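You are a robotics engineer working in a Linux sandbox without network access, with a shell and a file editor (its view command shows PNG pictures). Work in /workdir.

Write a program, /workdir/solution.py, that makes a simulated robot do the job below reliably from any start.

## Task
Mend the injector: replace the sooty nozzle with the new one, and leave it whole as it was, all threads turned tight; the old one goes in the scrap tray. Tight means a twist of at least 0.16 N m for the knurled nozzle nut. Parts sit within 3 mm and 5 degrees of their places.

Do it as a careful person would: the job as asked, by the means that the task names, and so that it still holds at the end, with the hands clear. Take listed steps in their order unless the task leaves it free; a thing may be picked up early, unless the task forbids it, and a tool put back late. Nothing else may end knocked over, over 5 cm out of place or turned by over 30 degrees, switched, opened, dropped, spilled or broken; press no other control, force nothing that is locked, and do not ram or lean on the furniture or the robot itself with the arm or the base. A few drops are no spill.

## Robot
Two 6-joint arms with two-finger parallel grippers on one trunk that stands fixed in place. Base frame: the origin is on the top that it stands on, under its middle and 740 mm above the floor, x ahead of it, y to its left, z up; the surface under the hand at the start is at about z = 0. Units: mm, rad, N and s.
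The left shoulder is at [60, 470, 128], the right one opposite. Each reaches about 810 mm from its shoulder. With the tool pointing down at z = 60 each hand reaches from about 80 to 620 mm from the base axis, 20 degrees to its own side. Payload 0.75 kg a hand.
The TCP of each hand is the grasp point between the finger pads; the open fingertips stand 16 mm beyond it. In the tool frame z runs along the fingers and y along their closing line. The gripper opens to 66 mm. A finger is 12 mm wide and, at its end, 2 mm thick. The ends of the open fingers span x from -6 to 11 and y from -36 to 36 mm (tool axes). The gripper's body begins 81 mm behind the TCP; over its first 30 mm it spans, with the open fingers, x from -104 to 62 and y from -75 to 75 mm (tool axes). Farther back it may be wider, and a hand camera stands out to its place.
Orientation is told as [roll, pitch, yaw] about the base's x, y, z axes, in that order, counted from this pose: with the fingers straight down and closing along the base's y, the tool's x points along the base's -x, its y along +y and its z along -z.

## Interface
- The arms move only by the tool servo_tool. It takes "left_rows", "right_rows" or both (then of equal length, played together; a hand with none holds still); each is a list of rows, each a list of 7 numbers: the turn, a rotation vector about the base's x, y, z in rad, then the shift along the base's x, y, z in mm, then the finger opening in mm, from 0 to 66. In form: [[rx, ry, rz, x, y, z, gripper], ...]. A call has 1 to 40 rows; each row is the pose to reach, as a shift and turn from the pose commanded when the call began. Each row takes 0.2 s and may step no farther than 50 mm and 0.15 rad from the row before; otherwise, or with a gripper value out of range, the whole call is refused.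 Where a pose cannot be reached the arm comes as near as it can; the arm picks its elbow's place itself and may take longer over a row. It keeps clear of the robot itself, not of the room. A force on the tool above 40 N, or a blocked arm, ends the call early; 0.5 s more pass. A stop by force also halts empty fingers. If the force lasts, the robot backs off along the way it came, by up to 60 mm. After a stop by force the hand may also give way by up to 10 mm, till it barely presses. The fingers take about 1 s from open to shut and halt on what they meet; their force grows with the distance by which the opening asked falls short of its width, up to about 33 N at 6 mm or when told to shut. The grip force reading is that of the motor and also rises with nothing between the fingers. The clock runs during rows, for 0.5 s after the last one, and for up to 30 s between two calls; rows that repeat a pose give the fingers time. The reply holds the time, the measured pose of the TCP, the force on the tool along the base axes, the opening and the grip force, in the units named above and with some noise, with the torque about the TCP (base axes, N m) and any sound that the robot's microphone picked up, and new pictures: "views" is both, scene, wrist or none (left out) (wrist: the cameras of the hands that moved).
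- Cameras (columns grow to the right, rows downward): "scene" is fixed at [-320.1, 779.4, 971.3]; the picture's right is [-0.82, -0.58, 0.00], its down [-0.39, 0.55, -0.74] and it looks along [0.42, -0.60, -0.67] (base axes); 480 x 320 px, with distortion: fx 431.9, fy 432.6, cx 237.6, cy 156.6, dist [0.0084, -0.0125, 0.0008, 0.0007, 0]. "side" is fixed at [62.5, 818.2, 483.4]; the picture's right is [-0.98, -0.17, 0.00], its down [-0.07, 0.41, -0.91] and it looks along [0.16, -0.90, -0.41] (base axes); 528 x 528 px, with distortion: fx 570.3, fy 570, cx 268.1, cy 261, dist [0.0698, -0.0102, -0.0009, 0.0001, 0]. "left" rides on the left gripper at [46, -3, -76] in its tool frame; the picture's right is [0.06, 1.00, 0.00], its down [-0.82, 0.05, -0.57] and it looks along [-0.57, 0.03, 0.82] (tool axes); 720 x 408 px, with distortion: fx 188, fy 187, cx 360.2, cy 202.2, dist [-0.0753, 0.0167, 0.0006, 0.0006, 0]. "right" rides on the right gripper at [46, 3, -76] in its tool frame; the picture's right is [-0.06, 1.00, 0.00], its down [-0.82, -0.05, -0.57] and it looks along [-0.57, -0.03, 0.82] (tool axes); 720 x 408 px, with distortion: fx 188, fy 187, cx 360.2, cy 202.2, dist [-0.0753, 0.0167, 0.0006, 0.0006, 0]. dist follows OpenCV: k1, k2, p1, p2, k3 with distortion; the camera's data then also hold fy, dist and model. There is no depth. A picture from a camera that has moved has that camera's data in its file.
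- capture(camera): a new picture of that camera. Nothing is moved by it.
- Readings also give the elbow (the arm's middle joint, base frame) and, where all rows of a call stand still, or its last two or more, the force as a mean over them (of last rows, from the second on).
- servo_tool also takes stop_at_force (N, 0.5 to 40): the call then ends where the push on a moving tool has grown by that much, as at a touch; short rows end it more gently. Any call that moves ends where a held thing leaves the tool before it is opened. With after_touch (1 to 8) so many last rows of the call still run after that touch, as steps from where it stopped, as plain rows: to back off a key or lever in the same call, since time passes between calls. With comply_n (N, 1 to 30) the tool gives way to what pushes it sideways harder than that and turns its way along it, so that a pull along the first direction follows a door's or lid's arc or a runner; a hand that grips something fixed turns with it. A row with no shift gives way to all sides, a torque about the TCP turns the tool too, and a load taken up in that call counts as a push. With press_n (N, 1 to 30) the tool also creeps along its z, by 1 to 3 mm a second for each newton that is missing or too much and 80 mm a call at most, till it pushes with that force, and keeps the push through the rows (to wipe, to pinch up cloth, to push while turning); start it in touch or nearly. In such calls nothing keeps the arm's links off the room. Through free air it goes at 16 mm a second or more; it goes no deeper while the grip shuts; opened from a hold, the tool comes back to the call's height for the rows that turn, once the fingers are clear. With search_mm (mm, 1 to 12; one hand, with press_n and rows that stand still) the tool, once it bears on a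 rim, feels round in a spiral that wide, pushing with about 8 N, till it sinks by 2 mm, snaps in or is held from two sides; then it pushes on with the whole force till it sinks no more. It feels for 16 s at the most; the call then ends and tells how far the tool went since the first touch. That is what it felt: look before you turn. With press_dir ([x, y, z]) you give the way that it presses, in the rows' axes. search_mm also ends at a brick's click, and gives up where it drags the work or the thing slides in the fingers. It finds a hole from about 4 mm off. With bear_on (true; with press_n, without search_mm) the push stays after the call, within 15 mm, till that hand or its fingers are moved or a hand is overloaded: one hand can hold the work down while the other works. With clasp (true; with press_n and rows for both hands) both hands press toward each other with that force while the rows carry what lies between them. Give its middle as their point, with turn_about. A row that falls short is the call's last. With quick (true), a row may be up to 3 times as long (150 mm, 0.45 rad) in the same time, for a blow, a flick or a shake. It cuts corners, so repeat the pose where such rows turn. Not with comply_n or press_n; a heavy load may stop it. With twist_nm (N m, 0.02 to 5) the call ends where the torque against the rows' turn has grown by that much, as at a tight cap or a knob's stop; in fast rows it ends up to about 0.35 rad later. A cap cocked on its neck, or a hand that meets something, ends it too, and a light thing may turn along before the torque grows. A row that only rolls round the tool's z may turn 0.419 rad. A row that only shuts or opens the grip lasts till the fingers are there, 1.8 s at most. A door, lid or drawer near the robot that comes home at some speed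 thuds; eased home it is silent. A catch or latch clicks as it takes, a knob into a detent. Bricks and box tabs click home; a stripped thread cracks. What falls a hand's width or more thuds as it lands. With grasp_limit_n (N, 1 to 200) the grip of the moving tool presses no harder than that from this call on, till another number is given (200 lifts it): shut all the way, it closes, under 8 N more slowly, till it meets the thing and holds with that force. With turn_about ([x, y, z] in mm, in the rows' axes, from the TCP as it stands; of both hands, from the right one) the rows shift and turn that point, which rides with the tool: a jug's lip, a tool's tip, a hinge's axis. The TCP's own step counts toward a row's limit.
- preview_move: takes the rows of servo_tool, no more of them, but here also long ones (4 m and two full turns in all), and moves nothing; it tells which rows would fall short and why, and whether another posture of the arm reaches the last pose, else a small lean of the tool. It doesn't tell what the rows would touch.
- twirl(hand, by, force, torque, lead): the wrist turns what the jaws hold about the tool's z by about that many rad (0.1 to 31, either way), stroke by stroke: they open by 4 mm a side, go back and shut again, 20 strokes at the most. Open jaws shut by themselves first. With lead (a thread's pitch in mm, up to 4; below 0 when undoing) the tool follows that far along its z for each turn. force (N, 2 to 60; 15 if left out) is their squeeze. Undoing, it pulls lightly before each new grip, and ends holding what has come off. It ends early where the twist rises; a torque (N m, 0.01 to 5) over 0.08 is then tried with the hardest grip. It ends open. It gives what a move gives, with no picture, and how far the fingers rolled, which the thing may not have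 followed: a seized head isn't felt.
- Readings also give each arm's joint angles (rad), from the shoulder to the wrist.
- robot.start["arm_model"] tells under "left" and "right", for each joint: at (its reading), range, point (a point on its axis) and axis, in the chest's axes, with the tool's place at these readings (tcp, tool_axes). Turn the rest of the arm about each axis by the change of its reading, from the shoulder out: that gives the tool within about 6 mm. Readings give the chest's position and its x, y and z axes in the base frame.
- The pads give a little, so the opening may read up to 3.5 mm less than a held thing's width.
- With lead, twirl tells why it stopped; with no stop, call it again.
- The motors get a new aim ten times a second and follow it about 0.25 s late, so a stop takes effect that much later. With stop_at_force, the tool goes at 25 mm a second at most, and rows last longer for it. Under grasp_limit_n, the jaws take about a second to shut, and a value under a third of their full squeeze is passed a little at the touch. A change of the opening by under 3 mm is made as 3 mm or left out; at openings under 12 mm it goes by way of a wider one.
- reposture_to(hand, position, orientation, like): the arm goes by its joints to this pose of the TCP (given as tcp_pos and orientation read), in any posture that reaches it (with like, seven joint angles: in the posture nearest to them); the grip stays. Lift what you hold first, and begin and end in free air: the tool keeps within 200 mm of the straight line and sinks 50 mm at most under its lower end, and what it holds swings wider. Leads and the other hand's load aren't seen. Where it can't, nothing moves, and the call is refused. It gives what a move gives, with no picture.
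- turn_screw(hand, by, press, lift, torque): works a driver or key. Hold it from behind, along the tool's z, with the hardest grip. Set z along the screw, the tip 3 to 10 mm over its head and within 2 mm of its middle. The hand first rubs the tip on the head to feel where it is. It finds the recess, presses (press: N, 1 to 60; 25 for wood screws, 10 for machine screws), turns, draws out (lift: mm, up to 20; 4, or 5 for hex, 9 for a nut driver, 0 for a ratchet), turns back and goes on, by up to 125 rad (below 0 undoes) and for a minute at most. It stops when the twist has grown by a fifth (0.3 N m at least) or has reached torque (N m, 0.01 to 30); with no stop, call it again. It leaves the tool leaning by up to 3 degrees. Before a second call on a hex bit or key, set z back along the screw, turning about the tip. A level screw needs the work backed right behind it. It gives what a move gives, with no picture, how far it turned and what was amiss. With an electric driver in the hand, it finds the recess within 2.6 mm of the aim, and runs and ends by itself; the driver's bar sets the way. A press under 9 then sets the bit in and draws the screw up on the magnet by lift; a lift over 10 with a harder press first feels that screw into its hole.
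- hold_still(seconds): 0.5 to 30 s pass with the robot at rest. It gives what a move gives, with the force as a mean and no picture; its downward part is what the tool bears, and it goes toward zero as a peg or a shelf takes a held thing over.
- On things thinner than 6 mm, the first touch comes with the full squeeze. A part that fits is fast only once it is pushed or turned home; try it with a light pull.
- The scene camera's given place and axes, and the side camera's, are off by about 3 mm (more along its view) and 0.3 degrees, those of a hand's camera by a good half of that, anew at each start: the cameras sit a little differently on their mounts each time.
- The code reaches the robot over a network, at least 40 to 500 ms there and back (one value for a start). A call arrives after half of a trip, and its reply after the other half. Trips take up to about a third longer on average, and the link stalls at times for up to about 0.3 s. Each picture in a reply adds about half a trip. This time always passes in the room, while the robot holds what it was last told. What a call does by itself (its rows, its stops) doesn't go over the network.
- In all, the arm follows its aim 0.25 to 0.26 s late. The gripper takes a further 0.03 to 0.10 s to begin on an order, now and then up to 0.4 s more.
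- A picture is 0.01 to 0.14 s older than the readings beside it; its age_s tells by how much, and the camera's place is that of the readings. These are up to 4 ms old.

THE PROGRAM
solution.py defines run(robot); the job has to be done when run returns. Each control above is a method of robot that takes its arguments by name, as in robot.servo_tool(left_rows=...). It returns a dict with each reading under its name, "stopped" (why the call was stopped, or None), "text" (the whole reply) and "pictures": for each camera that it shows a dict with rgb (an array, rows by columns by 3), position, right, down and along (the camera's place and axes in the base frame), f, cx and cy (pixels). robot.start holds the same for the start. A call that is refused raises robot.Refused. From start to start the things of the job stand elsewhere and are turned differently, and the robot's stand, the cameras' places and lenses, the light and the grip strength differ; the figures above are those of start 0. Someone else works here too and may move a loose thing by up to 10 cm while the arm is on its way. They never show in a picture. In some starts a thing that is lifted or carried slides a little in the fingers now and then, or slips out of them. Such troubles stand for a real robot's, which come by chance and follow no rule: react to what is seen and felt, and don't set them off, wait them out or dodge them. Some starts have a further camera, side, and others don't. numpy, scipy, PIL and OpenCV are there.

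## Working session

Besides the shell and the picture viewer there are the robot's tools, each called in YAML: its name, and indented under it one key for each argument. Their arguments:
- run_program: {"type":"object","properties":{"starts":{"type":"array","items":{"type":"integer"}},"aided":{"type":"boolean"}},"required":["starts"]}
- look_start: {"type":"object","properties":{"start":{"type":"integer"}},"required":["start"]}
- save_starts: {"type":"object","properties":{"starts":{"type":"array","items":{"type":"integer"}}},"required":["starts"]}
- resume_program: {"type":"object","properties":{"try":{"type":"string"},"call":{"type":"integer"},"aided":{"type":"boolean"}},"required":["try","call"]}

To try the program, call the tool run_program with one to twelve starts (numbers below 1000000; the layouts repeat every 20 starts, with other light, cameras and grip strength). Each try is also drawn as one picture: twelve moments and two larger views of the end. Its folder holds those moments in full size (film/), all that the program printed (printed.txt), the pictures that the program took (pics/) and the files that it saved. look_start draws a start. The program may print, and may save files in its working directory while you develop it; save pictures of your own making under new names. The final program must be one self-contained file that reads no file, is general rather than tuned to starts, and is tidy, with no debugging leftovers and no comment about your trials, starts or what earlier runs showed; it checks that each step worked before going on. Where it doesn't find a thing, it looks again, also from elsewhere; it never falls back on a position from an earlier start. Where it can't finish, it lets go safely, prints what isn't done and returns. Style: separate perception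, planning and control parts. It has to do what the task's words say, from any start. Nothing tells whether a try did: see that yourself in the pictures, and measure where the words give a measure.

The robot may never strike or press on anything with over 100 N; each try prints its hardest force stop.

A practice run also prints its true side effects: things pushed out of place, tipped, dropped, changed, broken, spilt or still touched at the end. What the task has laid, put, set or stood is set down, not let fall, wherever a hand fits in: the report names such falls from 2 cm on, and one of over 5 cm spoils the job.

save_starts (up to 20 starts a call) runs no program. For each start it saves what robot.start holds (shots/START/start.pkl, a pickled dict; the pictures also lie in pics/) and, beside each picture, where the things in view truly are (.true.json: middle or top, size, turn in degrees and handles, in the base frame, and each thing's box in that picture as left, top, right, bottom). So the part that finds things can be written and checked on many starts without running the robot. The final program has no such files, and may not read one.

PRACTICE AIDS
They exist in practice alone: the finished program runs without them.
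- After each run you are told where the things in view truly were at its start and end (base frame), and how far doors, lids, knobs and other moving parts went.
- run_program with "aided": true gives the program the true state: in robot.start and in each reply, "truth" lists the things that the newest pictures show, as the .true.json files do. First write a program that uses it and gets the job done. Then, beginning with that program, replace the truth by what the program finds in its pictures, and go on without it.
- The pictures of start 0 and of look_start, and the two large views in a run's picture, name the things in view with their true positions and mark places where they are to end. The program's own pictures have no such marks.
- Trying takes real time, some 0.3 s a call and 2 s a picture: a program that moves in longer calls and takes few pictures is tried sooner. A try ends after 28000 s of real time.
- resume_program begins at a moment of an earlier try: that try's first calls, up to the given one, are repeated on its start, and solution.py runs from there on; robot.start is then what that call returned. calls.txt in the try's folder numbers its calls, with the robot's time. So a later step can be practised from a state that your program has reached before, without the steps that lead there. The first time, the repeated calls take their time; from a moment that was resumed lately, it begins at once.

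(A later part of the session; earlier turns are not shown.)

```bash
cd /workdir; cat src/75_crew.py src/80_job.py
```

```text
# --------------------------------------------------------------------------
# Control: looking round
# --------------------------------------------------------------------------

VIEW_LEANS = np.radians([0, -18, 18, 34])
VIEW_POINTS = np.array([(230.0, 0.0), (220.0, 170.0), (220.0, -170.0)])
PARKING = np.array([250.0, 400.0, 320.0])


class Crew:
    """The two arms and the cameras. One arm works at a time while the other waits aside."""

    def __init__(self, robot):
        self.robot = robot
        self.arms = [Arm(robot, hand) for hand in ("left", "right")]
        self.bench = Bench([arm.chain.shoulder for arm in self.arms])
        self.parked = []
        self.room_cameras = {name: None for name in ("scene", "side") if name in robot.start["pictures"]}

    def nearest(self, point):
        return min(self.arms, key=lambda arm: np.linalg.norm(point[:2] - arm.chain.shoulder[:2]))

    def park(self, arm):
        if arm not in self.parked:
            place = PARKING * [1, np.sign(arm.chain.shoulder[1]), 1]
            arm.travel(Pose(TOOL_DOWN, place), self.bench.room())
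            self.parked.append(arm)

    def clear_for(self, arm):
        self.park(*(other for other in self.arms if other is not arm))
        self.parked = [other for other in self.parked if other is not arm]

    def call(self, arm):
        """Make this arm the working one, and have it learn where it truly is."""
        self.clear_for(arm)
        if not arm.trued:
            self.overview(arm, self.bench.vise.p)
            arm.trued = True

    def vise_model(self, view):
        """The model to true a view on; the view is told what else stands in the way."""
        bench = self.bench
        view.blockers = [] if bench.whole else bench.blockers(but=VISE)
        return VISE + STACK if bench.whole else VISE

    def look(self, arm):
        """A view from the hand, with the hand trued on the vise and its load found in the fingers."""
        bench, view = self.bench, arm.look()
        if arm.load is not None:
            arm.load.pose = arm.load_pose
        elif arm.gap > OPEN - 3:
            arm.true_mount(view)
        arm.true_on(view, self.vise_model(view), bench.vise)
        if arm.load is not None:
            view.blockers = bench.blockers(but=arm.load.model)
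            arm.true_hold(view)
        view.blockers = bench.blockers()
        return view

    def room_view(self, name, pictures=None):
        """A view from a camera in the room, which is trued on the vise when that first shows."""
        view = View((pictures or self.robot.capture(camera=name)["pictures"])[name], self.room_cameras[name])
        if self.room_cameras[name] is None and self.bench.vise is not None:
            fit = search(view, self.vise_model(view), self.bench.vise, spread([0.005, 0.005, 0.015], 8))
            if fit.support > 0.6:
                self.room_cameras[name] = view.pose = self.bench.vise @ fit.pose.inverse() @ view.pose
        view.blockers = self.bench.blockers()
        return view

    def room_views(self, pictures=None):
        return [self.room_view(name, pictures) for name in self.room_cameras]

    def overview(self, arm, point):
        """Views of all round the point from high above."""
        views = []
        for lean in VIEW_LEANS:
            arm.travel(plan_view(arm.chain, point, lean), self.bench.room(), OPEN)
            views.append(self.look(arm))
        return views

    def rounds(self, arm, point):
        """Sets of views for a search: with this arm round the point first, then from elsewhere."""
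        for arm, centre in [(arm, point)] + [(self.nearest(centre), centre) for centre in VIEW_POINTS]:
            self.call(arm)
            yield self.overview(arm, centre) + self.room_views()

    def vise_sightings(self):
        """Fits of the vise to the first pictures, best first, and then to new ones from elsewhere."""
        pictures = self.robot.start["pictures"]
        views = self.room_views(pictures) + [arm.view_of(pictures[arm.hand]) for arm in self.arms]
        yield from sorted(filter(None, map(find_vise, views)), key=lambda fit: -fit.merit)
        for centre in VIEW_POINTS:
            arm = self.nearest(centre)
            self.clear_for(arm)
            arm.travel(plan_view(arm.chain, centre - [50, 0], 0).shifted(UP * 10), self.bench.room())
            yield from filter(None, map(find_vise, [arm.look(), *self.room_views()]))

    def find_vise(self):
        """Find the vise, and fix its place from close by with the hand that is to work at it."""
        for sighting in self.vise_sightings():
            arm = self.nearest(sighting.pose.p)
            self.clear_for(arm)
            arm.travel(plan_view(arm.chain, sighting.pose.p - [20, 0, 0], 0), self.bench.room())
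            view = arm.look()
            arm.true_mount(view)
            doubt = arm.truing.doubt(arm.angles, sighting.pose.p) + spread([0.01, 0.01, 0.03], [8, 8, 1])
            fit = fit_vise(view, stood(sighting.pose), doubt, 4)
            if fit.support > 0.6 and fit.count > 100:
                self.bench.vise = arm.truing.level(arm.angles, fit.pose)
                self.arms.sort(key=lambda other: other is not arm)
                return
        raise Trouble("the injector was not found")

    def survey(self):
        """Find the injector, the tray, the free room and the new nozzle."""
        bench = self.bench
        self.find_vise()
        bench.assume_whole()
        arm = self.arms[0]
        above = [self.room_view("scene", self.robot.start["pictures"])] + self.overview(arm, bench.vise.p)
        arm.trued = True
        around = self.room_views()
        self.find_tray(itertools.chain([above + around], self.rounds(arm, bench.vise.p)))
        for view in above + around:
            view.blockers = bench.blockers()
        bench.bare, bench.covered = chart_table(above + around[:1])
        self.find(bench.new, itertools.chain([above[1:] + around], self.rounds(arm, bench.vise.p)))

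    def find_tray(self, rounds):
        for views in rounds:
            for view in views:
                view.blockers = self.bench.blockers(but=TRAY)
            fits = list(filter(None, map(find_tray, views)))
            if fits:
                self.bench.tray = stood(max(fits, key=lambda fit: fit.merit).pose)
                return
        raise Trouble("the scrap tray was not found")

    def follow_tray(self, arm):
        """Bring the tray's pose up to date with the hand that is over it. False if it had to be sought."""
        bench, view = self.bench, self.look(arm)
        view.blockers = bench.blockers(but=TRAY)
        fit = fit_tray(view, bench.tray, 4)
        if fit is None:
            self.find_tray(self.rounds(arm, bench.tray.p))
        else:
            bench.tray = stood(fit.pose)
        return fit is not None

    def hover(self, part, pose):
        """A close view of the place of this pose, or None if no hand gets there."""
        plan = plan_hover(self.arms, self.bench, part, pose)
        if plan is None:
            return None
        arm, target = plan
        self.call(arm)
        arm.travel(target, self.bench.room(), OPEN)
        return self.look(arm)

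    def find(self, part, rounds):
        """Search the table for the part, and make sure of it from close by."""
        bench, tried = self.bench, []
        for views in rounds:
            for sighting in sight_part(views, part, bench.covered, bench.floor)[:4]:
                point = part.middle(sighting.pose)
                point[2] = bench.floor(point)
                if sum(np.linalg.norm(point - other) < 15 for other in tried) < 2:
                    tried.append(point)
                    view = self.hover(part, part.resting(point))
                    part.pose = view and identify(view, part, point, bench.slants(point))
                    if part.pose is not None:
                        return
        raise Trouble(f"the {part.name} was not found")

    def spot(self, view, part, shift):
        """Find the part close to where it is thought to be."""
        view.blockers = self.bench.blockers(but=part.model)
        pose = confirm(view, part, part.pose, shift)
        if pose is None:
            part.forget()
            raise Mishap(f"the {part.name} is not in its place")
        part.pose = pose

    def visit(self, part):
        view = self.hover(part, part.pose)
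        if view is not None:
            self.spot(view, part, 1.5)

    def recover(self, part):
        """Find a lost part: back on the injector if it was lost there, or else on the table."""
        bench = self.bench
        place = bench.vise.p if part.last_place is None else part.last_place
        if bench.over_injector(place):
            view = self.hover(part, bench.seat(part))
            poses = [bench.seat(part)] + [bench.vise.shifted(UP * NUT_HOME)] * (part is bench.nut)
            part.pose = view and next(filter(None, (confirm(view, part, pose, 1.5, 0.55) for pose in poses)), None)
        if part.pose is None:
            working = min(self.arms, key=lambda arm: arm in self.parked)
            self.find(part, self.rounds(working, place))


# --------------------------------------------------------------------------
# Control: carrying parts
# --------------------------------------------------------------------------

TRIES = 5
TABLE_STATIONS = (34, 9)


class Carrier:
    """Takes parts up and sets them down, with a look at each stage."""

    def __init__(self, crew):
        self.crew, self.bench = crew, crew.bench

    def carry(self, part, plan):
        if plan is None:
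            raise Trouble(f"no hand can carry the {part.name}")
        self.pick(plan.arm, part, plan.grip, plan.axes)
        self.place(plan.arm, plan.goal)

    def put_aside(self, part):
        self.carry(part, plan_aside(self.crew.arms[0], self.bench, part))

    def put_on(self, part):
        self.carry(part, plan_step(self.crew.arms, self.bench, part, [self.bench.seat(part)]))

    def put_in_tray(self, part):
        floor = self.bench.tray.apply(UP * TRAY_FLOOR)
        goals = [part.resting(floor)] + ([] if part.pose.axis[2] > 0.7 else part.lying(floor, 8))
        self.carry(part, plan_step(self.crew.arms, self.bench, part, goals))

    def empty_hands(self):
        for arm in self.crew.arms:
            if arm.load is not None:
                self.set_down(arm)
            elif arm.opening == 0:
                arm.set_opening(arm.gap + 24)

    def set_down(self, arm):
        """Stand or lay the load on the table wherever that can be done."""
        part = arm.load
        if self.bench.on_injector(arm.load_pose):
            self.lift(arm)
        for rest in rest_sites(self.bench, part):
            for goal in (rest.pose, *part.lying(rest.pose.p, 8)):
                if Site(self.bench, part, goal).stance(arm.chain, arm.grip, arm.hold.axis)[1] is not None:
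                    return self.place(arm, goal)
        raise Trouble(f"there is no room for the {part.name}")

    def pick(self, arm, part, grip, axes):
        bench, crew = self.bench, self.crew

        def grasp(rise=0.0):
            direction = part.pose.axis @ axes
            square = axes @ turn_between(grip.squared(direction), direction)
            return grip.tool_pose(part.pose, square).shifted(UP * rise)

        crew.call(arm)
        arm.travel(grasp(bench.clearing(part, part.pose)), bench.room(), grip.opening)
        crew.spot(crew.look(arm), part, 4)
        arm.move(grasp(10), 50)
        crew.spot(crew.look(arm), part, 1.5)
        short = arm.slide(grasp(), (0, 0, PAD_Z), 6, 3)
        if short > 4:
            grip.cost += 30
            raise Mishap(f"something is in the way of the fingers at the {part.name}")
        arm.settle(grasp(short if short > 1 else 0))
        crew.spot(crew.look(arm), part, 1.0)
        bench.whole = False
        arm.grasp(part, grip)
        self.lift(arm)
        crew.look(arm)

    def lift(self, arm):
        part, pose = arm.load, arm.load_pose
        clear = arm.pose.shifted(UP * self.bench.clearing(part, pose))
        if not self.bench.on_injector(pose):
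            arm.move(clear, 50)
        elif arm.slide(clear, arm.hold.p, 9) > 4:
            self.crew.look(arm)
            self.release(arm)
            raise Mishap(f"the {part.name} does not come off")

    def release(self, arm):
        part = arm.load
        part.pose = settled(part, arm.load_pose)
        arm.let_go(arm.grip.opening)
        arm.move(arm.pose.shifted(UP * max(part.headroom, 34)), 50)

    def bring(self, arm, goal, rise):
        """Carry the load to this height over the goal. Returns the tool's axes there."""
        part = arm.load
        axes = Site(self.bench, part, goal).stance(arm.chain, arm.grip, arm.hold.axis, leeway=0.12)[1]
        if axes is None:
            raise Mishap(f"the {part.name} cannot be brought to its place")
        arm.travel(arm.placing(goal.shifted(UP * rise), axes), self.bench.room(but=part))
        return axes

    def bring_over_tray(self, arm, goal, rise):
        """Carry the load over the tray, wherever that stands by now. Returns the tool's axes and the goal."""
        for _ in range(TRIES):
            axes, before = self.bring(arm, goal, rise), self.bench.tray.p
            still_there = self.crew.follow_tray(arm)
            goal = goal.shifted(self.bench.tray.p - before)
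            if still_there:
                return axes, goal
        raise Mishap("the scrap tray does not show from close by")

    def place(self, arm, goal):
        bench, crew, part = self.bench, self.crew, arm.load
        fine = bench.on_injector(goal)
        rises = [height - goal.p[2] for height in part.stations] if fine else TABLE_STATIONS
        if bench.in_tray(goal.p):
            axes, goal = self.bring_over_tray(arm, goal, rises[0] + 10)
        else:
            axes = self.bring(arm, goal, rises[0])
        for _ in range(TRIES):
            for rise in rises:
                arm.move(arm.placing(goal.shifted(UP * rise), axes), 30)
                crew.look(arm)
                arm.settle(arm.placing(goal.shifted(UP * rise), axes), arm.hold.p, 0.7 if fine else 2.0)
            arm.slide(arm.placing(goal.shifted(UP * -3), axes), arm.hold.p, 6, 4.5)
            crew.look(arm)
            if part.middle(arm.load_pose)[2] < part.middle(goal)[2] + (2.5 if fine else 5):
                self.release(arm)
                part.pose = part.pose.shifted(UP * (goal.p[2] - part.pose.p[2]))
                return crew.spot(crew.look(arm), part, 1.5)
            rises = rises[-1:]
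        if not fine:
            bench.bare[cells(goal.p)] = False
        raise Mishap(f"the {part.name} does not go into its place")


# --------------------------------------------------------------------------
# Control: turning the nut
# --------------------------------------------------------------------------

STROKE = 5.4
LEAD = THREAD_PITCH / (2 * np.pi)
FREE_TURNS = THREAD_TURNS - 0.25
# Twists in N m, beyond the wrist's own friction. The lower mark has to be reached in two grips.
TIGHT, TIGHT_ENOUGH, BEARING = 0.22, 0.18, 0.06


class Turner:
    """Turns the nut stroke by stroke, with the wrist's axis along the injector's."""

    def __init__(self, crew):
        self.crew, self.bench = crew, crew.bench
        self.nut, self.grip = crew.bench.nut, crew.bench.nut.grips[0]

    def over_nut(self, yaw):
        return self.grip.tool_pose(self.nut.pose, tool_axes(yaw))

    def reach(self):
        """Set the open fingers round the nut. Returns the arm."""
        bench, arm = self.bench, self.crew.arms[0]
        self.crew.call(arm)
        target = self.over_nut(arm.chain.bearing(bench.vise.p))
        arm.travel(Pose(target.R, [*target.p[:2], 175]), bench.room(), self.grip.opening)
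        self.crew.look(arm)
        arm.move(target, 50)
        return arm

    def take(self, arm, way):
        """Wind the wrist back against the way of the turn and take the nut."""
        arm.roll(-way * STROKE / 2 - arm.angles[5], learn=True)
        self.crew.look(arm)
        arm.settle(self.over_nut(yaw_of(arm.pose)))
        arm.grasp(self.nut, self.grip)

    def let_go(self, arm, way):
        """Open the fingers, and reckon how far the stroke has moved the nut."""
        height = self.nut.pose.p[2] + (arm.angles[5] + way * STROKE / 2) * LEAD
        self.nut.pose = self.bench.vise.shifted(UP * np.clip(height, NUT_HOME, self.nut.seat))
        arm.let_go(self.grip.width + 13)

    def undo(self):
        """Turn the nut off its thread."""
        arm = self.reach()
        angle = (self.nut.seat - self.nut.pose.p[2]) / LEAD + np.pi / 2
        for _ in range(max(1, int(np.ceil(angle / STROKE)))):
            self.take(arm, 1)
            arm.roll(STROKE, STROKE * LEAD)
            self.let_go(arm, 1)

    def tighten(self):
        """Turn the nut tight. False if it has jammed short of its seat."""
        arm, best = self.reach(), 0.0
        friction = np.median([0.07, *(self.run_down(arm) if self.nut.pose.p[2] > self.nut.seat - 1 else [])])
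        for _ in range(2 * THREAD_TURNS):
            self.take(arm, -1)
            twist = self.wring(arm, max(friction, 0.06))
            self.let_go(arm, -1)
            if twist >= TIGHT or min(twist, best) >= TIGHT_ENOUGH:
                arm.move(arm.pose.shifted(UP * 45), 50)
                self.crew.spot(self.crew.look(arm), self.nut, 0.5)
                return self.nut.pose.p[2] < NUT_HOME + 2
            best = max(best, twist)
        raise Mishap("the nut does not get tight")

    def run_down(self, arm):
        """Turn the nut briskly to just short of its seat. Returns the twists that the free wrist needed."""
        count = int(np.ceil(2 * np.pi * FREE_TURNS / STROKE))
        angle, twists = 2 * np.pi * FREE_TURNS / count, []
        for stroke in range(count):
            self.take(arm, -1)
            if stroke == 0:
                arm.slide(arm.pose.shifted(UP * -2), arm.hold.p, 2)
            arm.roll(-0.15)
            free = arm.roll(0.15 - angle, -angle * LEAD, 0.3, twist_nm=0.12)
            twists += [arm.mean_twist()] if free else []
            self.let_go(arm, -1)
            if not free:
                break
        return twists

    def wring(self, arm, friction):
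        """Turn in small steps till the twist is at the mark or a new grip is needed. Returns the twist."""
        start, twist, strained = arm.pose.p, 0.0, 0
        while (twist < TIGHT and strained < 16 and arm.angles[5] > -STROKE / 2
               and np.linalg.norm((arm.pose.p - start)[:2]) < 2.5):
            twist = arm.wring(-0.04 if twist > BEARING else -0.15) - friction
            if twist > BEARING:
                twist, strained = arm.mean_twist() - friction, strained + 1
        return twist


# --------------------------------------------------------------------------
# Control: the job
# --------------------------------------------------------------------------

MOST_STEPS, MOST_MISHAPS = 80, 14

Step = namedtuple("Step", "name done action")


class Job:
    """The repair. What has to be done next follows from where the parts were last seen."""

    def __init__(self, robot):
        self.crew = Crew(robot)
        self.bench = self.crew.bench
        self.carrier, self.turner = Carrier(self.crew), Turner(self.crew)
        self.setbacks = (Mishap, robot.Refused)
        self.checked, self.tight = True, False

    def steps_left(self):
        bench, crew, carrier = self.bench, self.crew, self.carrier
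        surveyed, on = bench.bare.any(), bench.stack()
        opened = surveyed and bench.sooty not in on
        scrapped = opened and bench.sooty.pose is not None and bench.in_tray(bench.sooty.middle(bench.sooty.pose))

        def take_off(part, action):
            return Step(f"take the {part.name} off", opened or surveyed and part not in on, action)

        def put_on(part):
            return Step(f"put the {part.name} on", opened and part in on, partial(carrier.put_on, part))

        steps = [Step("empty the hands", all(arm.opening > 0 for arm in crew.arms), carrier.empty_hands),
                 Step("find the injector and the scrap tray", surveyed, crew.survey),
                 *(Step(f"find the {part.name}", part.pose is not None or not surveyed, partial(crew.recover, part))
                   for part in bench.parts),
                 Step("look the injector over", self.checked, self.check_injector),
                 take_off(bench.sleeve, partial(carrier.put_aside, bench.sleeve)),
                 take_off(bench.nut, self.take_nut_off),
                 Step("put the sooty nozzle in the scrap tray", scrapped, self.scrap_nozzle),
                 put_on(bench.spacer), put_on(bench.new), put_on(bench.nut),
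                 Step("turn the nut tight", self.tight, self.tighten_nut),
                 put_on(bench.sleeve)]
        return [step for step in steps if not step.done]

    def work(self):
        mishaps = 0
        for _ in range(MOST_STEPS):
            steps = self.steps_left()
            if not steps:
                return
            try:
                steps[0].action()
            except self.setbacks as mishap:
                print(f"While trying to {steps[0].name}: {mishap}.")
                self.checked, mishaps = False, mishaps + 1
                if mishaps > MOST_MISHAPS:
                    break
        raise Trouble("too much has gone wrong")

    def check_injector(self):
        for part in self.bench.stack()[-1:]:
            self.crew.visit(part)
        self.checked = True

    def take_nut_off(self):
        self.turner.undo()
        self.carrier.put_aside(self.bench.nut)

    def scrap_nozzle(self):
        self.carrier.put_in_tray(self.bench.sooty)
        self.checked = False

    def tighten_nut(self):
        self.tight = self.turner.tighten()
        if not self.tight:
            self.take_nut_off()

    def withdraw(self):
        """Set down what is still held and take both hands clear."""
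        for action in (self.carrier.empty_hands, *(partial(self.crew.park, arm) for arm in self.crew.arms)):
            try:
                action()
            except (Trouble, *self.setbacks) as trouble:
                print(f"While taking the hands clear: {trouble}.")


def run(robot):
    job = Job(robot)
    try:
        job.work()
        print("The injector is mended, and the sooty nozzle is in the scrap tray.")
    except Trouble as trouble:
        print(f"Stopped, as {trouble}. Not done: " + "; ".join(step.name for step in job.steps_left()) + ".")
    finally:
        job.withdraw()
```

```bash
cd /workdir; cat dev/rec.py; cat dev/drop.py; cat dev/lg.py; cat dev/t10.py; cat dev/sh.py; cat mk.sh; cat dev/ed.py
```

```text
import pickle as _pickle, time as _time, traceback as _tb
np.set_printoptions(precision=1,suppress=True,linewidth=200)
LOG=[]; _S=dict(t=0,truth=None,calls=0,pics=0,job=None,depth=0)
_F=open('trace.txt','w')
def _p(*a): print('%5.0f c%-3d'%(_S['t'],_S['calls']),' '*_S['depth'],*a,file=_F,flush=True)
_NAMES={'sooty nozzle':'sooty nozzle','new nozzle':'new nozzle','nut':'knurled nozzle nut','sleeve':'copper sealing sleeve','spacer':'spacer'}
def _truth(name):
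    for t in _S['truth'] or []:
        if _NAMES.get(name,name) in t['name'] and 'centre' in t: return t
class _Robot:
    def __init__(s,r): s.r=r; s.start=r.start; s.Refused=r.Refused; _S['truth']=r.start.get('truth')
    def __getattr__(s,k):
        def f(*a,**kw):
            r=getattr(s.r,k)(*a,**kw); _S['calls']+=1; _S['t']=r.get('time_s',_S['t'])
            if k=='capture':
                _S['truth']=r.pop('truth',None); pic=r['pictures'][kw['camera']]; pic['_n']=(_S['calls'],kw['camera']); _S['pics']+=1
            if r.get('stopped'): _p('STOP',r['stopped'])
            for l in r.get('text','').split('\n'):
                if any(w in l for w in ('sound','thud','crack','click','short','heard')): _p('TEXT',l[:200])
            return r
        return f
_vi=View.__init__
def _init(s,picture,pose=None):
    _vi(s,picture,pose); s.n=picture.get('_n',(0,'scene' if s.rgb.shape[1]==480 else 'side' if s.rgb.shape[1]==528 else 'hand')); s.tool=None; s.meta={k:v for k,v in picture.items() if k!='rgb'}
View.__init__=_init
_mf=mask_fingers
def mask_fingers(view,tool,gap): view.tool=((view.pose.inverse()@tool).R,(view.pose.inverse()@tool).p,gap); _mf(view,tool,gap)
def _mname(m):
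    if m is VISE: return 'vise'
    if _S['job'] and m is _S['job'].bench.stands: return 'stands'
    if m is TRAY: return 'tray'
    if m is TRAY_HULL: return 'hull'
    for q in _S['job'].bench.parts if _S['job'] else []:
        if q.model is m: return q.name
    return 'fingers' if isinstance(m.shapes[0],Wire) else 'whole'
_search=search
def search(view,model,expected,covariance,tries=3,**kw):
    f=_search(view,model,expected,covariance,tries,**kw); n=_mname(model); T=lambda p:(p.R,p.p); st=[x.name for x in _tb.extract_stack(limit=3)]; who=st[0] if st[1]=='confirm' else st[1]
    if st[1]=='confirm' and who=='<genexpr>': who='recover'
    t=_truth(n)
    LOG.append(dict(n=view.n,meta=view.meta,cam=T(view.pose),tool=view.tool,blockers=[(_mname(m),T(p)) for m,p in view.blockers],model=n,expected=T(expected),cov=covariance,fit=T(f.pose),support=f.support,count=f.count,merit=f.merit,who=who,truth=_S['truth']))
    m=expected.motion_to(f.pose); s=''
    if t is not None and who in('spot','true_hold','identify','recover'):
        q=[q for q in _S['job'].bench.parts if q.name==n][0]
        s='foot %s err %s tilt %.1f/%d'%(f.pose.p,f.pose.apply(UP*q.height/2)-t['centre']-_S['off'],np.degrees(angle_between(f.pose.axis,UP)),t['tilt'])
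    elif who in('spot','true_hold','identify','recover'): s='foot %s tilt %.1f'%(f.pose.p,np.degrees(angle_between(f.pose.axis,UP)))
    if who not in('fit_resting','<genexpr>','fit_held') and n!='fingers': _p('#%d'%(len(LOG)-1),who,n,'sup %.2f n %d d'%(f.support,f.count),m[3:],np.degrees(m[:3]),s)
    return f
_S['off']=np.zeros(3)
_fh=fit_held
def fit_held(view,part,grip,gripped,closing):
    k=len(LOG); f=_fh(view,part,grip,gripped,closing); es=LOG[k:]; del LOG[k:]
    e=es[0]; e['who']='true_hold'; LOG.append(e)
    if f is None: _p('#%d'%k,'true_hold',part.name,'NONE',['%.2f'%x['support'] for x in es]); return f
    e.update(fit=(f.pose.R,f.pose.p),support=f.support,count=f.count); t=_truth(part.name); m=gripped.motion_to(f.pose)
    _p('#%d'%k,'true_hold',part.name,'sup %.2f n %d d'%(f.support,f.count),m[3:],np.degrees(m[:3]),'foot',f.pose.p,'err',t and part.middle(f.pose)-t['centre']-_S['off'],'tilt %.1f/%s'%(np.degrees(angle_between(f.pose.axis,UP)),t and t['tilt']))
    return f
def _short(a):
    if isinstance(a,Arm): return a.hand
    if isinstance(a,Part): return a.name
    if isinstance(a,Pose): return str(a.p)
    if isinstance(a,(float,int)): return '%.2f'%a
    if isinstance(a,Plan): return 'cost %.0f %s open %.0f%s lean %.0f goal %s %s'%(a.cost,a.arm.hand,a.grip.opening,' ENDWISE'*a.grip.endwise,np.degrees(np.arcsin(-a.axes[2,0])),a.goal.p,a.goal.axis)
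    if isinstance(a,Exception): return str(a)
    if isinstance(a,(tuple,)): return '('+' '.join(map(_short,a))+')'
    if isinstance(a,(bool,type(None),str)): return str(a)
    return ''
def _wrap(cls,name,after=None,enter=True):
    f=getattr(cls,name)
    def g(s,*a,**k):
        if enter: _p('>',name,*map(_short,a)); _S['depth']+=1
        c=_S['calls']
        try: r=f(s,*a,**k)
        except Exception as e:
            if not getattr(e,'told',0): e.told=1; _p('!!',name,repr(e))
            raise
        finally: _S['depth']-=enter
        if after: _p('<',name,'%d calls'%(_S['calls']-c),_short(r),after(s,a,r))
        return r
    setattr(cls,name,g)
def _fix(s,a,r):
    t=None
    for x in s.robot.start.get('truth') or []:
        if x['name']=='knurled nozzle nut': t=x
    if t: _S['off']=(s.bench.vise.p-t['centre'])*[1,1,0]
    return s.bench.vise.p,'yaw %.1f'%np.degrees(rotvec(s.bench.vise.R)[2]),'off',_S['off']
def _arm(s,a,r):
    e=''
    if a and isinstance(a[0],Pose):
        m=s._miss(a[0],np.array(a[1],float) if len(a)>1 and np.ndim(a[1]) else np.zeros(3))[0]; e='miss %s %s'%(m[3:],np.degrees(m[:3]))
    return 'p %s q6 %.2f %s F %s gap %.1f'%(s.pose.p,s.angles[5],e,s.reply[s.hand+'_force'],s.gap)
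for n in ('pick','place','carry','release','take_nut_off','undo','tighten','run_down','withdraw','check_injector','lift','set_down','bring'):
    for c in (Job,Carrier,Turner):
        if hasattr(c,n): _wrap(c,n)
for n in ('survey','overview','hover','recover'): _wrap(Crew,n)
_wrap(Crew,'find_vise',_fix); _wrap(Crew,'find',lambda s,a,r:(a[0].pose.p,a[0].pose.axis,_truth(a[0].name) and _truth(a[0].name)['centre'])); _wrap(Crew,'find_tray',lambda s,a,r:s.bench.tray.p-_S['off'])
for n in ('travel','settle','slide','roll','grasp'): _wrap(Arm,n,_arm,False)
_wrap(Arm,'mean_twist',lambda s,a,r:'q6 %.3f p %s'%(s.angles[5],s.pose.p),False); _wrap(Crew,'follow_tray',lambda s,a,r:(s.bench.tray.p-_S['off'],_truth('scrap tray') and _truth('scrap tray')['centre']),False)
_la=Play.lose_aim
def _lose(s,scale=None):
    if scale: _p('AIM LOST scale %.1f'%scale)
    _la(s,scale or 1.0)
Play.lose_aim=_lose
_ji=Job.__init__
def _jinit(s,robot): _ji(s,robot); _S['job']=s
Job.__init__=_jinit
_run=run
def run(robot):
    t0=_time.process_time()
    try: _run(_Robot(robot))
    except Exception: print(_tb.format_exc()[-900:])
    finally:
        b=_S['job'].bench; np.savez_compressed('chart.npz',bare=b.bare,covered=b.covered); _pickle.dump(LOG,open('log.pkl','wb')); print('time %.0f calls %d pics %d cpu %.0f'%(_S['t'],_S['calls'],_S['pics'],_time.process_time()-t0))


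_rng=np.random.default_rng()
_left={}
def _swing(s,target,speed,_f=Arm.swing):
    if not _left: _left.update({n:int(_rng.integers(1,3)) if n in('nut','sleeve') else 1 for n in _NAMES if n!='spacer'})
    if s.load is not None:
        _left[s.load.name]-=1
        if _left[s.load.name]==0:
            send=s._send; part=s.load
            def cut(aims,**k):
                del s._send
                i=int(_rng.integers(2,max(3,len(aims)-2))); aims=aims[:min(i+3,40)]
                rows=[[*map(float,s.aim.motion_to(a)),0. if j<i else min(66.,s.grip.width+14.)] for j,a in enumerate(aims)]
                s._take(s.robot.servo_tool(**{s.hand+'_rows':rows+rows[-1:]})); s.aim=aims[-1]
                _p('DROP',part.name,s.load_pose.p); print('DROP',part.name,s.load_pose.p)
                return s._send([s.aim]*4)
            s._send=cut
    return _f(s,target,speed)
Arm.swing=_swing
import sys,pickle,glob,numpy as np,cv2; sys.path.insert(0,'/workdir/dev')
from lib import *
ns=load(); globals().update(ns)
np.set_printoptions(precision=2,suppress=True,linewidth=200)
PARTS={p.name:p for p in make_parts()}
def rundir(run):
    g=sorted(glob.glob(f'/workdir/runs/*{run}')); return g[-1]
def logof(run):
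    d=rundir(run); L=pickle.load(open(d+'/log.pkl','rb'))
    for e in L: e['dir']=d
    return L
def model(n,gap=66):
    return {'stands':Bench([(60,470,128),(60,-470,128)]).stands,'vise':VISE,'tray':TRAY,'hull':TRAY_HULL,'whole':VISE+STACK}.get(n) or (fingers(gap) if n=='fingers' else PARTS[n].model)
import functools,json
@functools.lru_cache(None)
def files(d):
    caps=[int(l.split()[0]) for l in open(d+'/calls.txt') if 'capture' in l]
    fs=sorted((f for f in glob.glob(d+'/pics/*.png') if not f.split('/')[-1].startswith('000_')),key=lambda f:int(f.split('/')[-1].split('_')[0]))
    return dict(zip(caps,fs))
def picture(f):
    m=json.load(open(f[:-4]+'.json')); m['rgb']=cv2.imread(f)[...,::-1].copy(); return m
def rgb(e):
    n,c=e['n']
    if c=='hand': c=min(('left','right'),key=lambda h:np.abs(np.array(json.load(open(e['dir']+'/pics/000_%s.json'%h))['position'])-e['meta']['position']).sum())
    f=files(e['dir'])[n] if n else e['dir']+'/pics/000_%s.png'%c
    return cv2.imread(f)[...,::-1].copy()
def view(e):
    v=View(dict(e['meta'],rgb=rgb(e)),Pose(*e['cam']))
    if e['tool'] and e['model']!='fingers': mask_fingers(v,v.pose@Pose(*e['tool'][:2]),e['tool'][2])
    v.blockers=[(model(n),Pose(*p)) for n,p in e['blockers']]
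    return v
def show(v): return np.clip(v.image[::-1,::-1,::-1]*255,0,255).astype(np.uint8)
if __name__=='__main__':
    # lg.py RUN i,j,k [cols] [size]: fit overlays; prefix f for the full picture, e to add the expected pose, r for raw
    L=logof(sys.argv[1]); ims=[]; labels=[]; size=int(sys.argv[4]) if len(sys.argv)>4 else 320
    for k in sys.argv[2].split(','):
        e=L[int(k.lstrip('fer'))]; v=view(e); m=model(e['model'],e['tool'][2] if e['tool'] else 66)
        if k[0]=='f':
            im=np.clip(v.image[...,::-1]*255,0,255).astype(np.uint8)
            for u in Trace(v,m,Pose(*e['fit'])).pixels: im[int(round(u[1])),int(round(u[0]))]=(0,255,0)
            ims.append(cv2.resize(im[::-1,::-1],(720,408)))
        else: ims.append(overlay(ns,v,[(m,Pose(*e['fit']))]+([(m,Pose(*e['expected']))] if k[0]=='e' else []),size,dots=k[0]!='r'))
        labels.append('%s %s %.2f'%(k,e['model'],e['support']))
    sheet(ims,int(sys.argv[3]) if len(sys.argv)>3 else 4,labels=labels)
# identify statistics: support, colour share, backdrop share for true and false candidates
from lg import *
def masks(v,part,pose):
    m=np.zeros(v.free.shape,np.uint8); u=Trace(v,part.model,pose).pixels
    cv2.fillConvexPoly(m,cv2.convexHull(v.project(pose.apply(part.rims())).round().astype(np.int32)),1)
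    band=(cv2.dilate(m,np.ones((17,17),np.uint8))>0)&(cv2.dilate(m,np.ones((5,5),np.uint8))==0)&(v.free>0)
    return (m>0)&(v.free>0),band
NAMES={'sooty nozzle':'sooty nozzle','new nozzle':'new nozzle','nut':'knurled nozzle nut','sleeve':'copper sealing sleeve'}
out=[]
for d in sorted(glob.glob('/workdir/runs/02[0-9]_*/log.pkl')):
    L=logof(d.split('/')[-2])
    for i,e in enumerate(L):
        if e['who']=='identify' and e['truth'] is not None:
            q=PARTS[e['model']]; t=[x for x in e['truth'] if x['name']==NAMES[e['model']]]; P=Pose(*e['fit'])
            true=bool(t) and np.linalg.norm(q.middle(P)-t[0]['centre'])<32
            v=view(e); f=search(v,q.model,P,q.doubt(P,2,0.06))
            if f.support<0.3 and not true: continue
            m,b=masks(v,q,f.pose); c=v.image[b]
            out.append((q.name,true,'%.2f/%.2f/%.2f%s'%(f.support,q.colour(v.image[m]).mean(),(is_wood(c)|is_red(c)|is_blue(c)).mean(),'' if P.axis[2]>.7 else 'L'),d.split('/')[-2][2:].replace('_start',':'),i))
for n in NAMES:
  for true in (1,0):
    s=[x for x in out if x[0]==n and x[1]==true]
    print(n,'true' if true else 'false',' '.join(x[2]+('' if true and x[2]>'0.55' else '(%s#%d)'%x[3:]) for x in s))
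from lg import *
# sh.py RUN:idx,idx RUN:idx ... -> overlays and raw
ims=[];labels=[]
for a in sys.argv[2:]:
    r,ks=a.split(':'); L=logof(r)
    for k in ks.split(','):
        e=L[int(k)]; v=view(e); m=model(e['model'],e['tool'][2] if e['tool'] else 66)
        for d in (True,False): ims.append(overlay(ns,v,[(m,Pose(*e['fit']))],240,dots=d)); labels.append('%s %.2f'%(k,e['support']) if d else '')
sheet(ims,int(sys.argv[1]),labels=labels)
#!/bin/bash
# usage: mk.sh [dev] [dev/extra.py]
if [ -n "$1" ]; then cat src/*.py dev/rec.py $2 > solution.py; else cat src/*.py > solution.py; fi
python3 -m py_compile solution.py && wc -l solution.py
def sub(f,a,b,n=1):
    f='/workdir/src/'+f; s=open(f).read(); assert s.count(a)>=1,(f,a); assert n==0 or s.count(a)==n,(f,a,s.count(a)); open(f,'w').write(s.replace(a,b))
def cut(f,a,b,new):
    f='/workdir/src/'+f; s=open(f).read(); i=s.index(a); j=len(s) if b is None else s.index(b,i); open(f,'w').write(s[:i]+new+s[j:])
```

```bash
cd /workdir; for k in 64 65 66 67; do echo "== $k"; cat runs/028_start$k/printed.txt | cut -c1-200 | head -30; done; ls runs/028_start64; du -sh runs; df -h /workdir | tail -1
```

```text
== 64
DROP nut [140.8 -93.  181. ]
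While trying to take the nut off: the nut is not in the fingers.
DROP sooty nozzle [201.5 -11.1 121.1]
While trying to put the sooty nozzle in the scrap tray: the sooty nozzle is not in the fingers.
DROP new nozzle [ 174.2 -125.8  110.2]
While trying to put the new nozzle on: the new nozzle is not in the fingers.
While trying to put the nut on: the nut is not in the fingers.
While trying to look the injector over: the new nozzle is not in its place.
While trying to put the new nozzle on: something is in the way of the fingers at the new nozzle.
While trying to put the new nozzle on: the new nozzle is not in its place.
While trying to put the new nozzle on: the new nozzle is not in its place.
While trying to put the new nozzle on: something is in the way of the fingers at the new nozzle.
While trying to put the new nozzle on: something is in the way of the fingers at the new nozzle.
While trying to put the new nozzle on: the new nozzle is not in its place.
While trying to put the new nozzle on: something is in the way of the fingers at the new nozzle.
While trying to put the new nozzle on: the new nozzle is not in its place.
While trying to put the new nozzle on: the new nozzle is not in its place.
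While trying to put the new nozzle on: the new nozzle is not in its place.
Stopped, as too much has gone wrong. Not done: find the new nozzle; look the injector over; put the new nozzle on; put the nut on; turn the nut tight; put the sleeve on.
time 1298 calls 662 pics 192 cpu 365
== 65
DROP nut [ 238.1 -161.4  183.8]
While trying to take the nut off: the nut is not in the fingers.
While trying to look the injector over: the sooty nozzle is not in its place.
Stopped, as the sooty nozzle was not found. Not done: find the sooty nozzle; look the injector over; put the sooty nozzle in the scrap tray; put the new nozzle on; put the nut on; turn the nut tight; 
time 562 calls 249 pics 79 cpu 119
== 66
DROP sleeve [326.1 -25.8 166.2]
While trying to take the sleeve off: the sleeve is not in the fingers.
DROP nut [266.1  -6.9 168.1]
While trying to take the nut off: the nut is not in the fingers.
While trying to look the injector over: the sooty nozzle is not in its place.
DROP sooty nozzle [ 93.9 143.2  73.5]
While trying to put the sooty nozzle in the scrap tray: the sooty nozzle is not in the fingers.
DROP new nozzle [249.8 -15.1 120. ]
While trying to put the new nozzle on: the new nozzle is not in the fingers.
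The injector is mended, and the sooty nozzle is in the scrap tray.
time 1358 calls 751 pics 168 cpu 177
== 67
DROP nut [ 280.3 -173.4  192.4]
While trying to take the nut off: the nut is not in the fingers.
DROP sooty nozzle [280.8  91.7  69.8]
While trying to put the sooty nozzle in the scrap tray: the sooty nozzle is not in the fingers.
DROP new nozzle [275.4 -92.6 126.9]
While trying to put the new nozzle on: the new nozzle is not in the fingers.
While trying to put the new nozzle on: the new nozzle is not in its place.
While trying to put the new nozzle on: the new nozzle is not in its place.
While trying to put the new nozzle on: the new nozzle is not in its place.
While trying to put the new nozzle on: the new nozzle is not in its place.
While trying to put the new nozzle on: the new nozzle is not in its place.
While trying to put the new nozzle on: the new nozzle is not in its place.
While trying to put the new nozzle on: the new nozzle is not in its place.
While trying to put the new nozzle on: the new nozzle is not in its place.
While trying to put the new nozzle on: the new nozzle is not in its place.
While trying to put the new nozzle on: the new nozzle is not in its place.
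While trying to put the new nozzle on: the new nozzle is not in its place.
While trying to put the new nozzle on: the new nozzle is not in its place.
Stopped, as too much has gone wrong. Not done: find the new nozzle; look the injector over; put the new nozzle on; put the nut on; turn the nut tight; put the sleeve on.
time 1981 calls 795 pics 263 cpu 640
calls.txt
chart.npz
film
film.png
log.pkl
pics
printed.txt
solution.py
trace.txt
2.1G	runs
/dev/vda        252G  3.5G   78G   5% /
```

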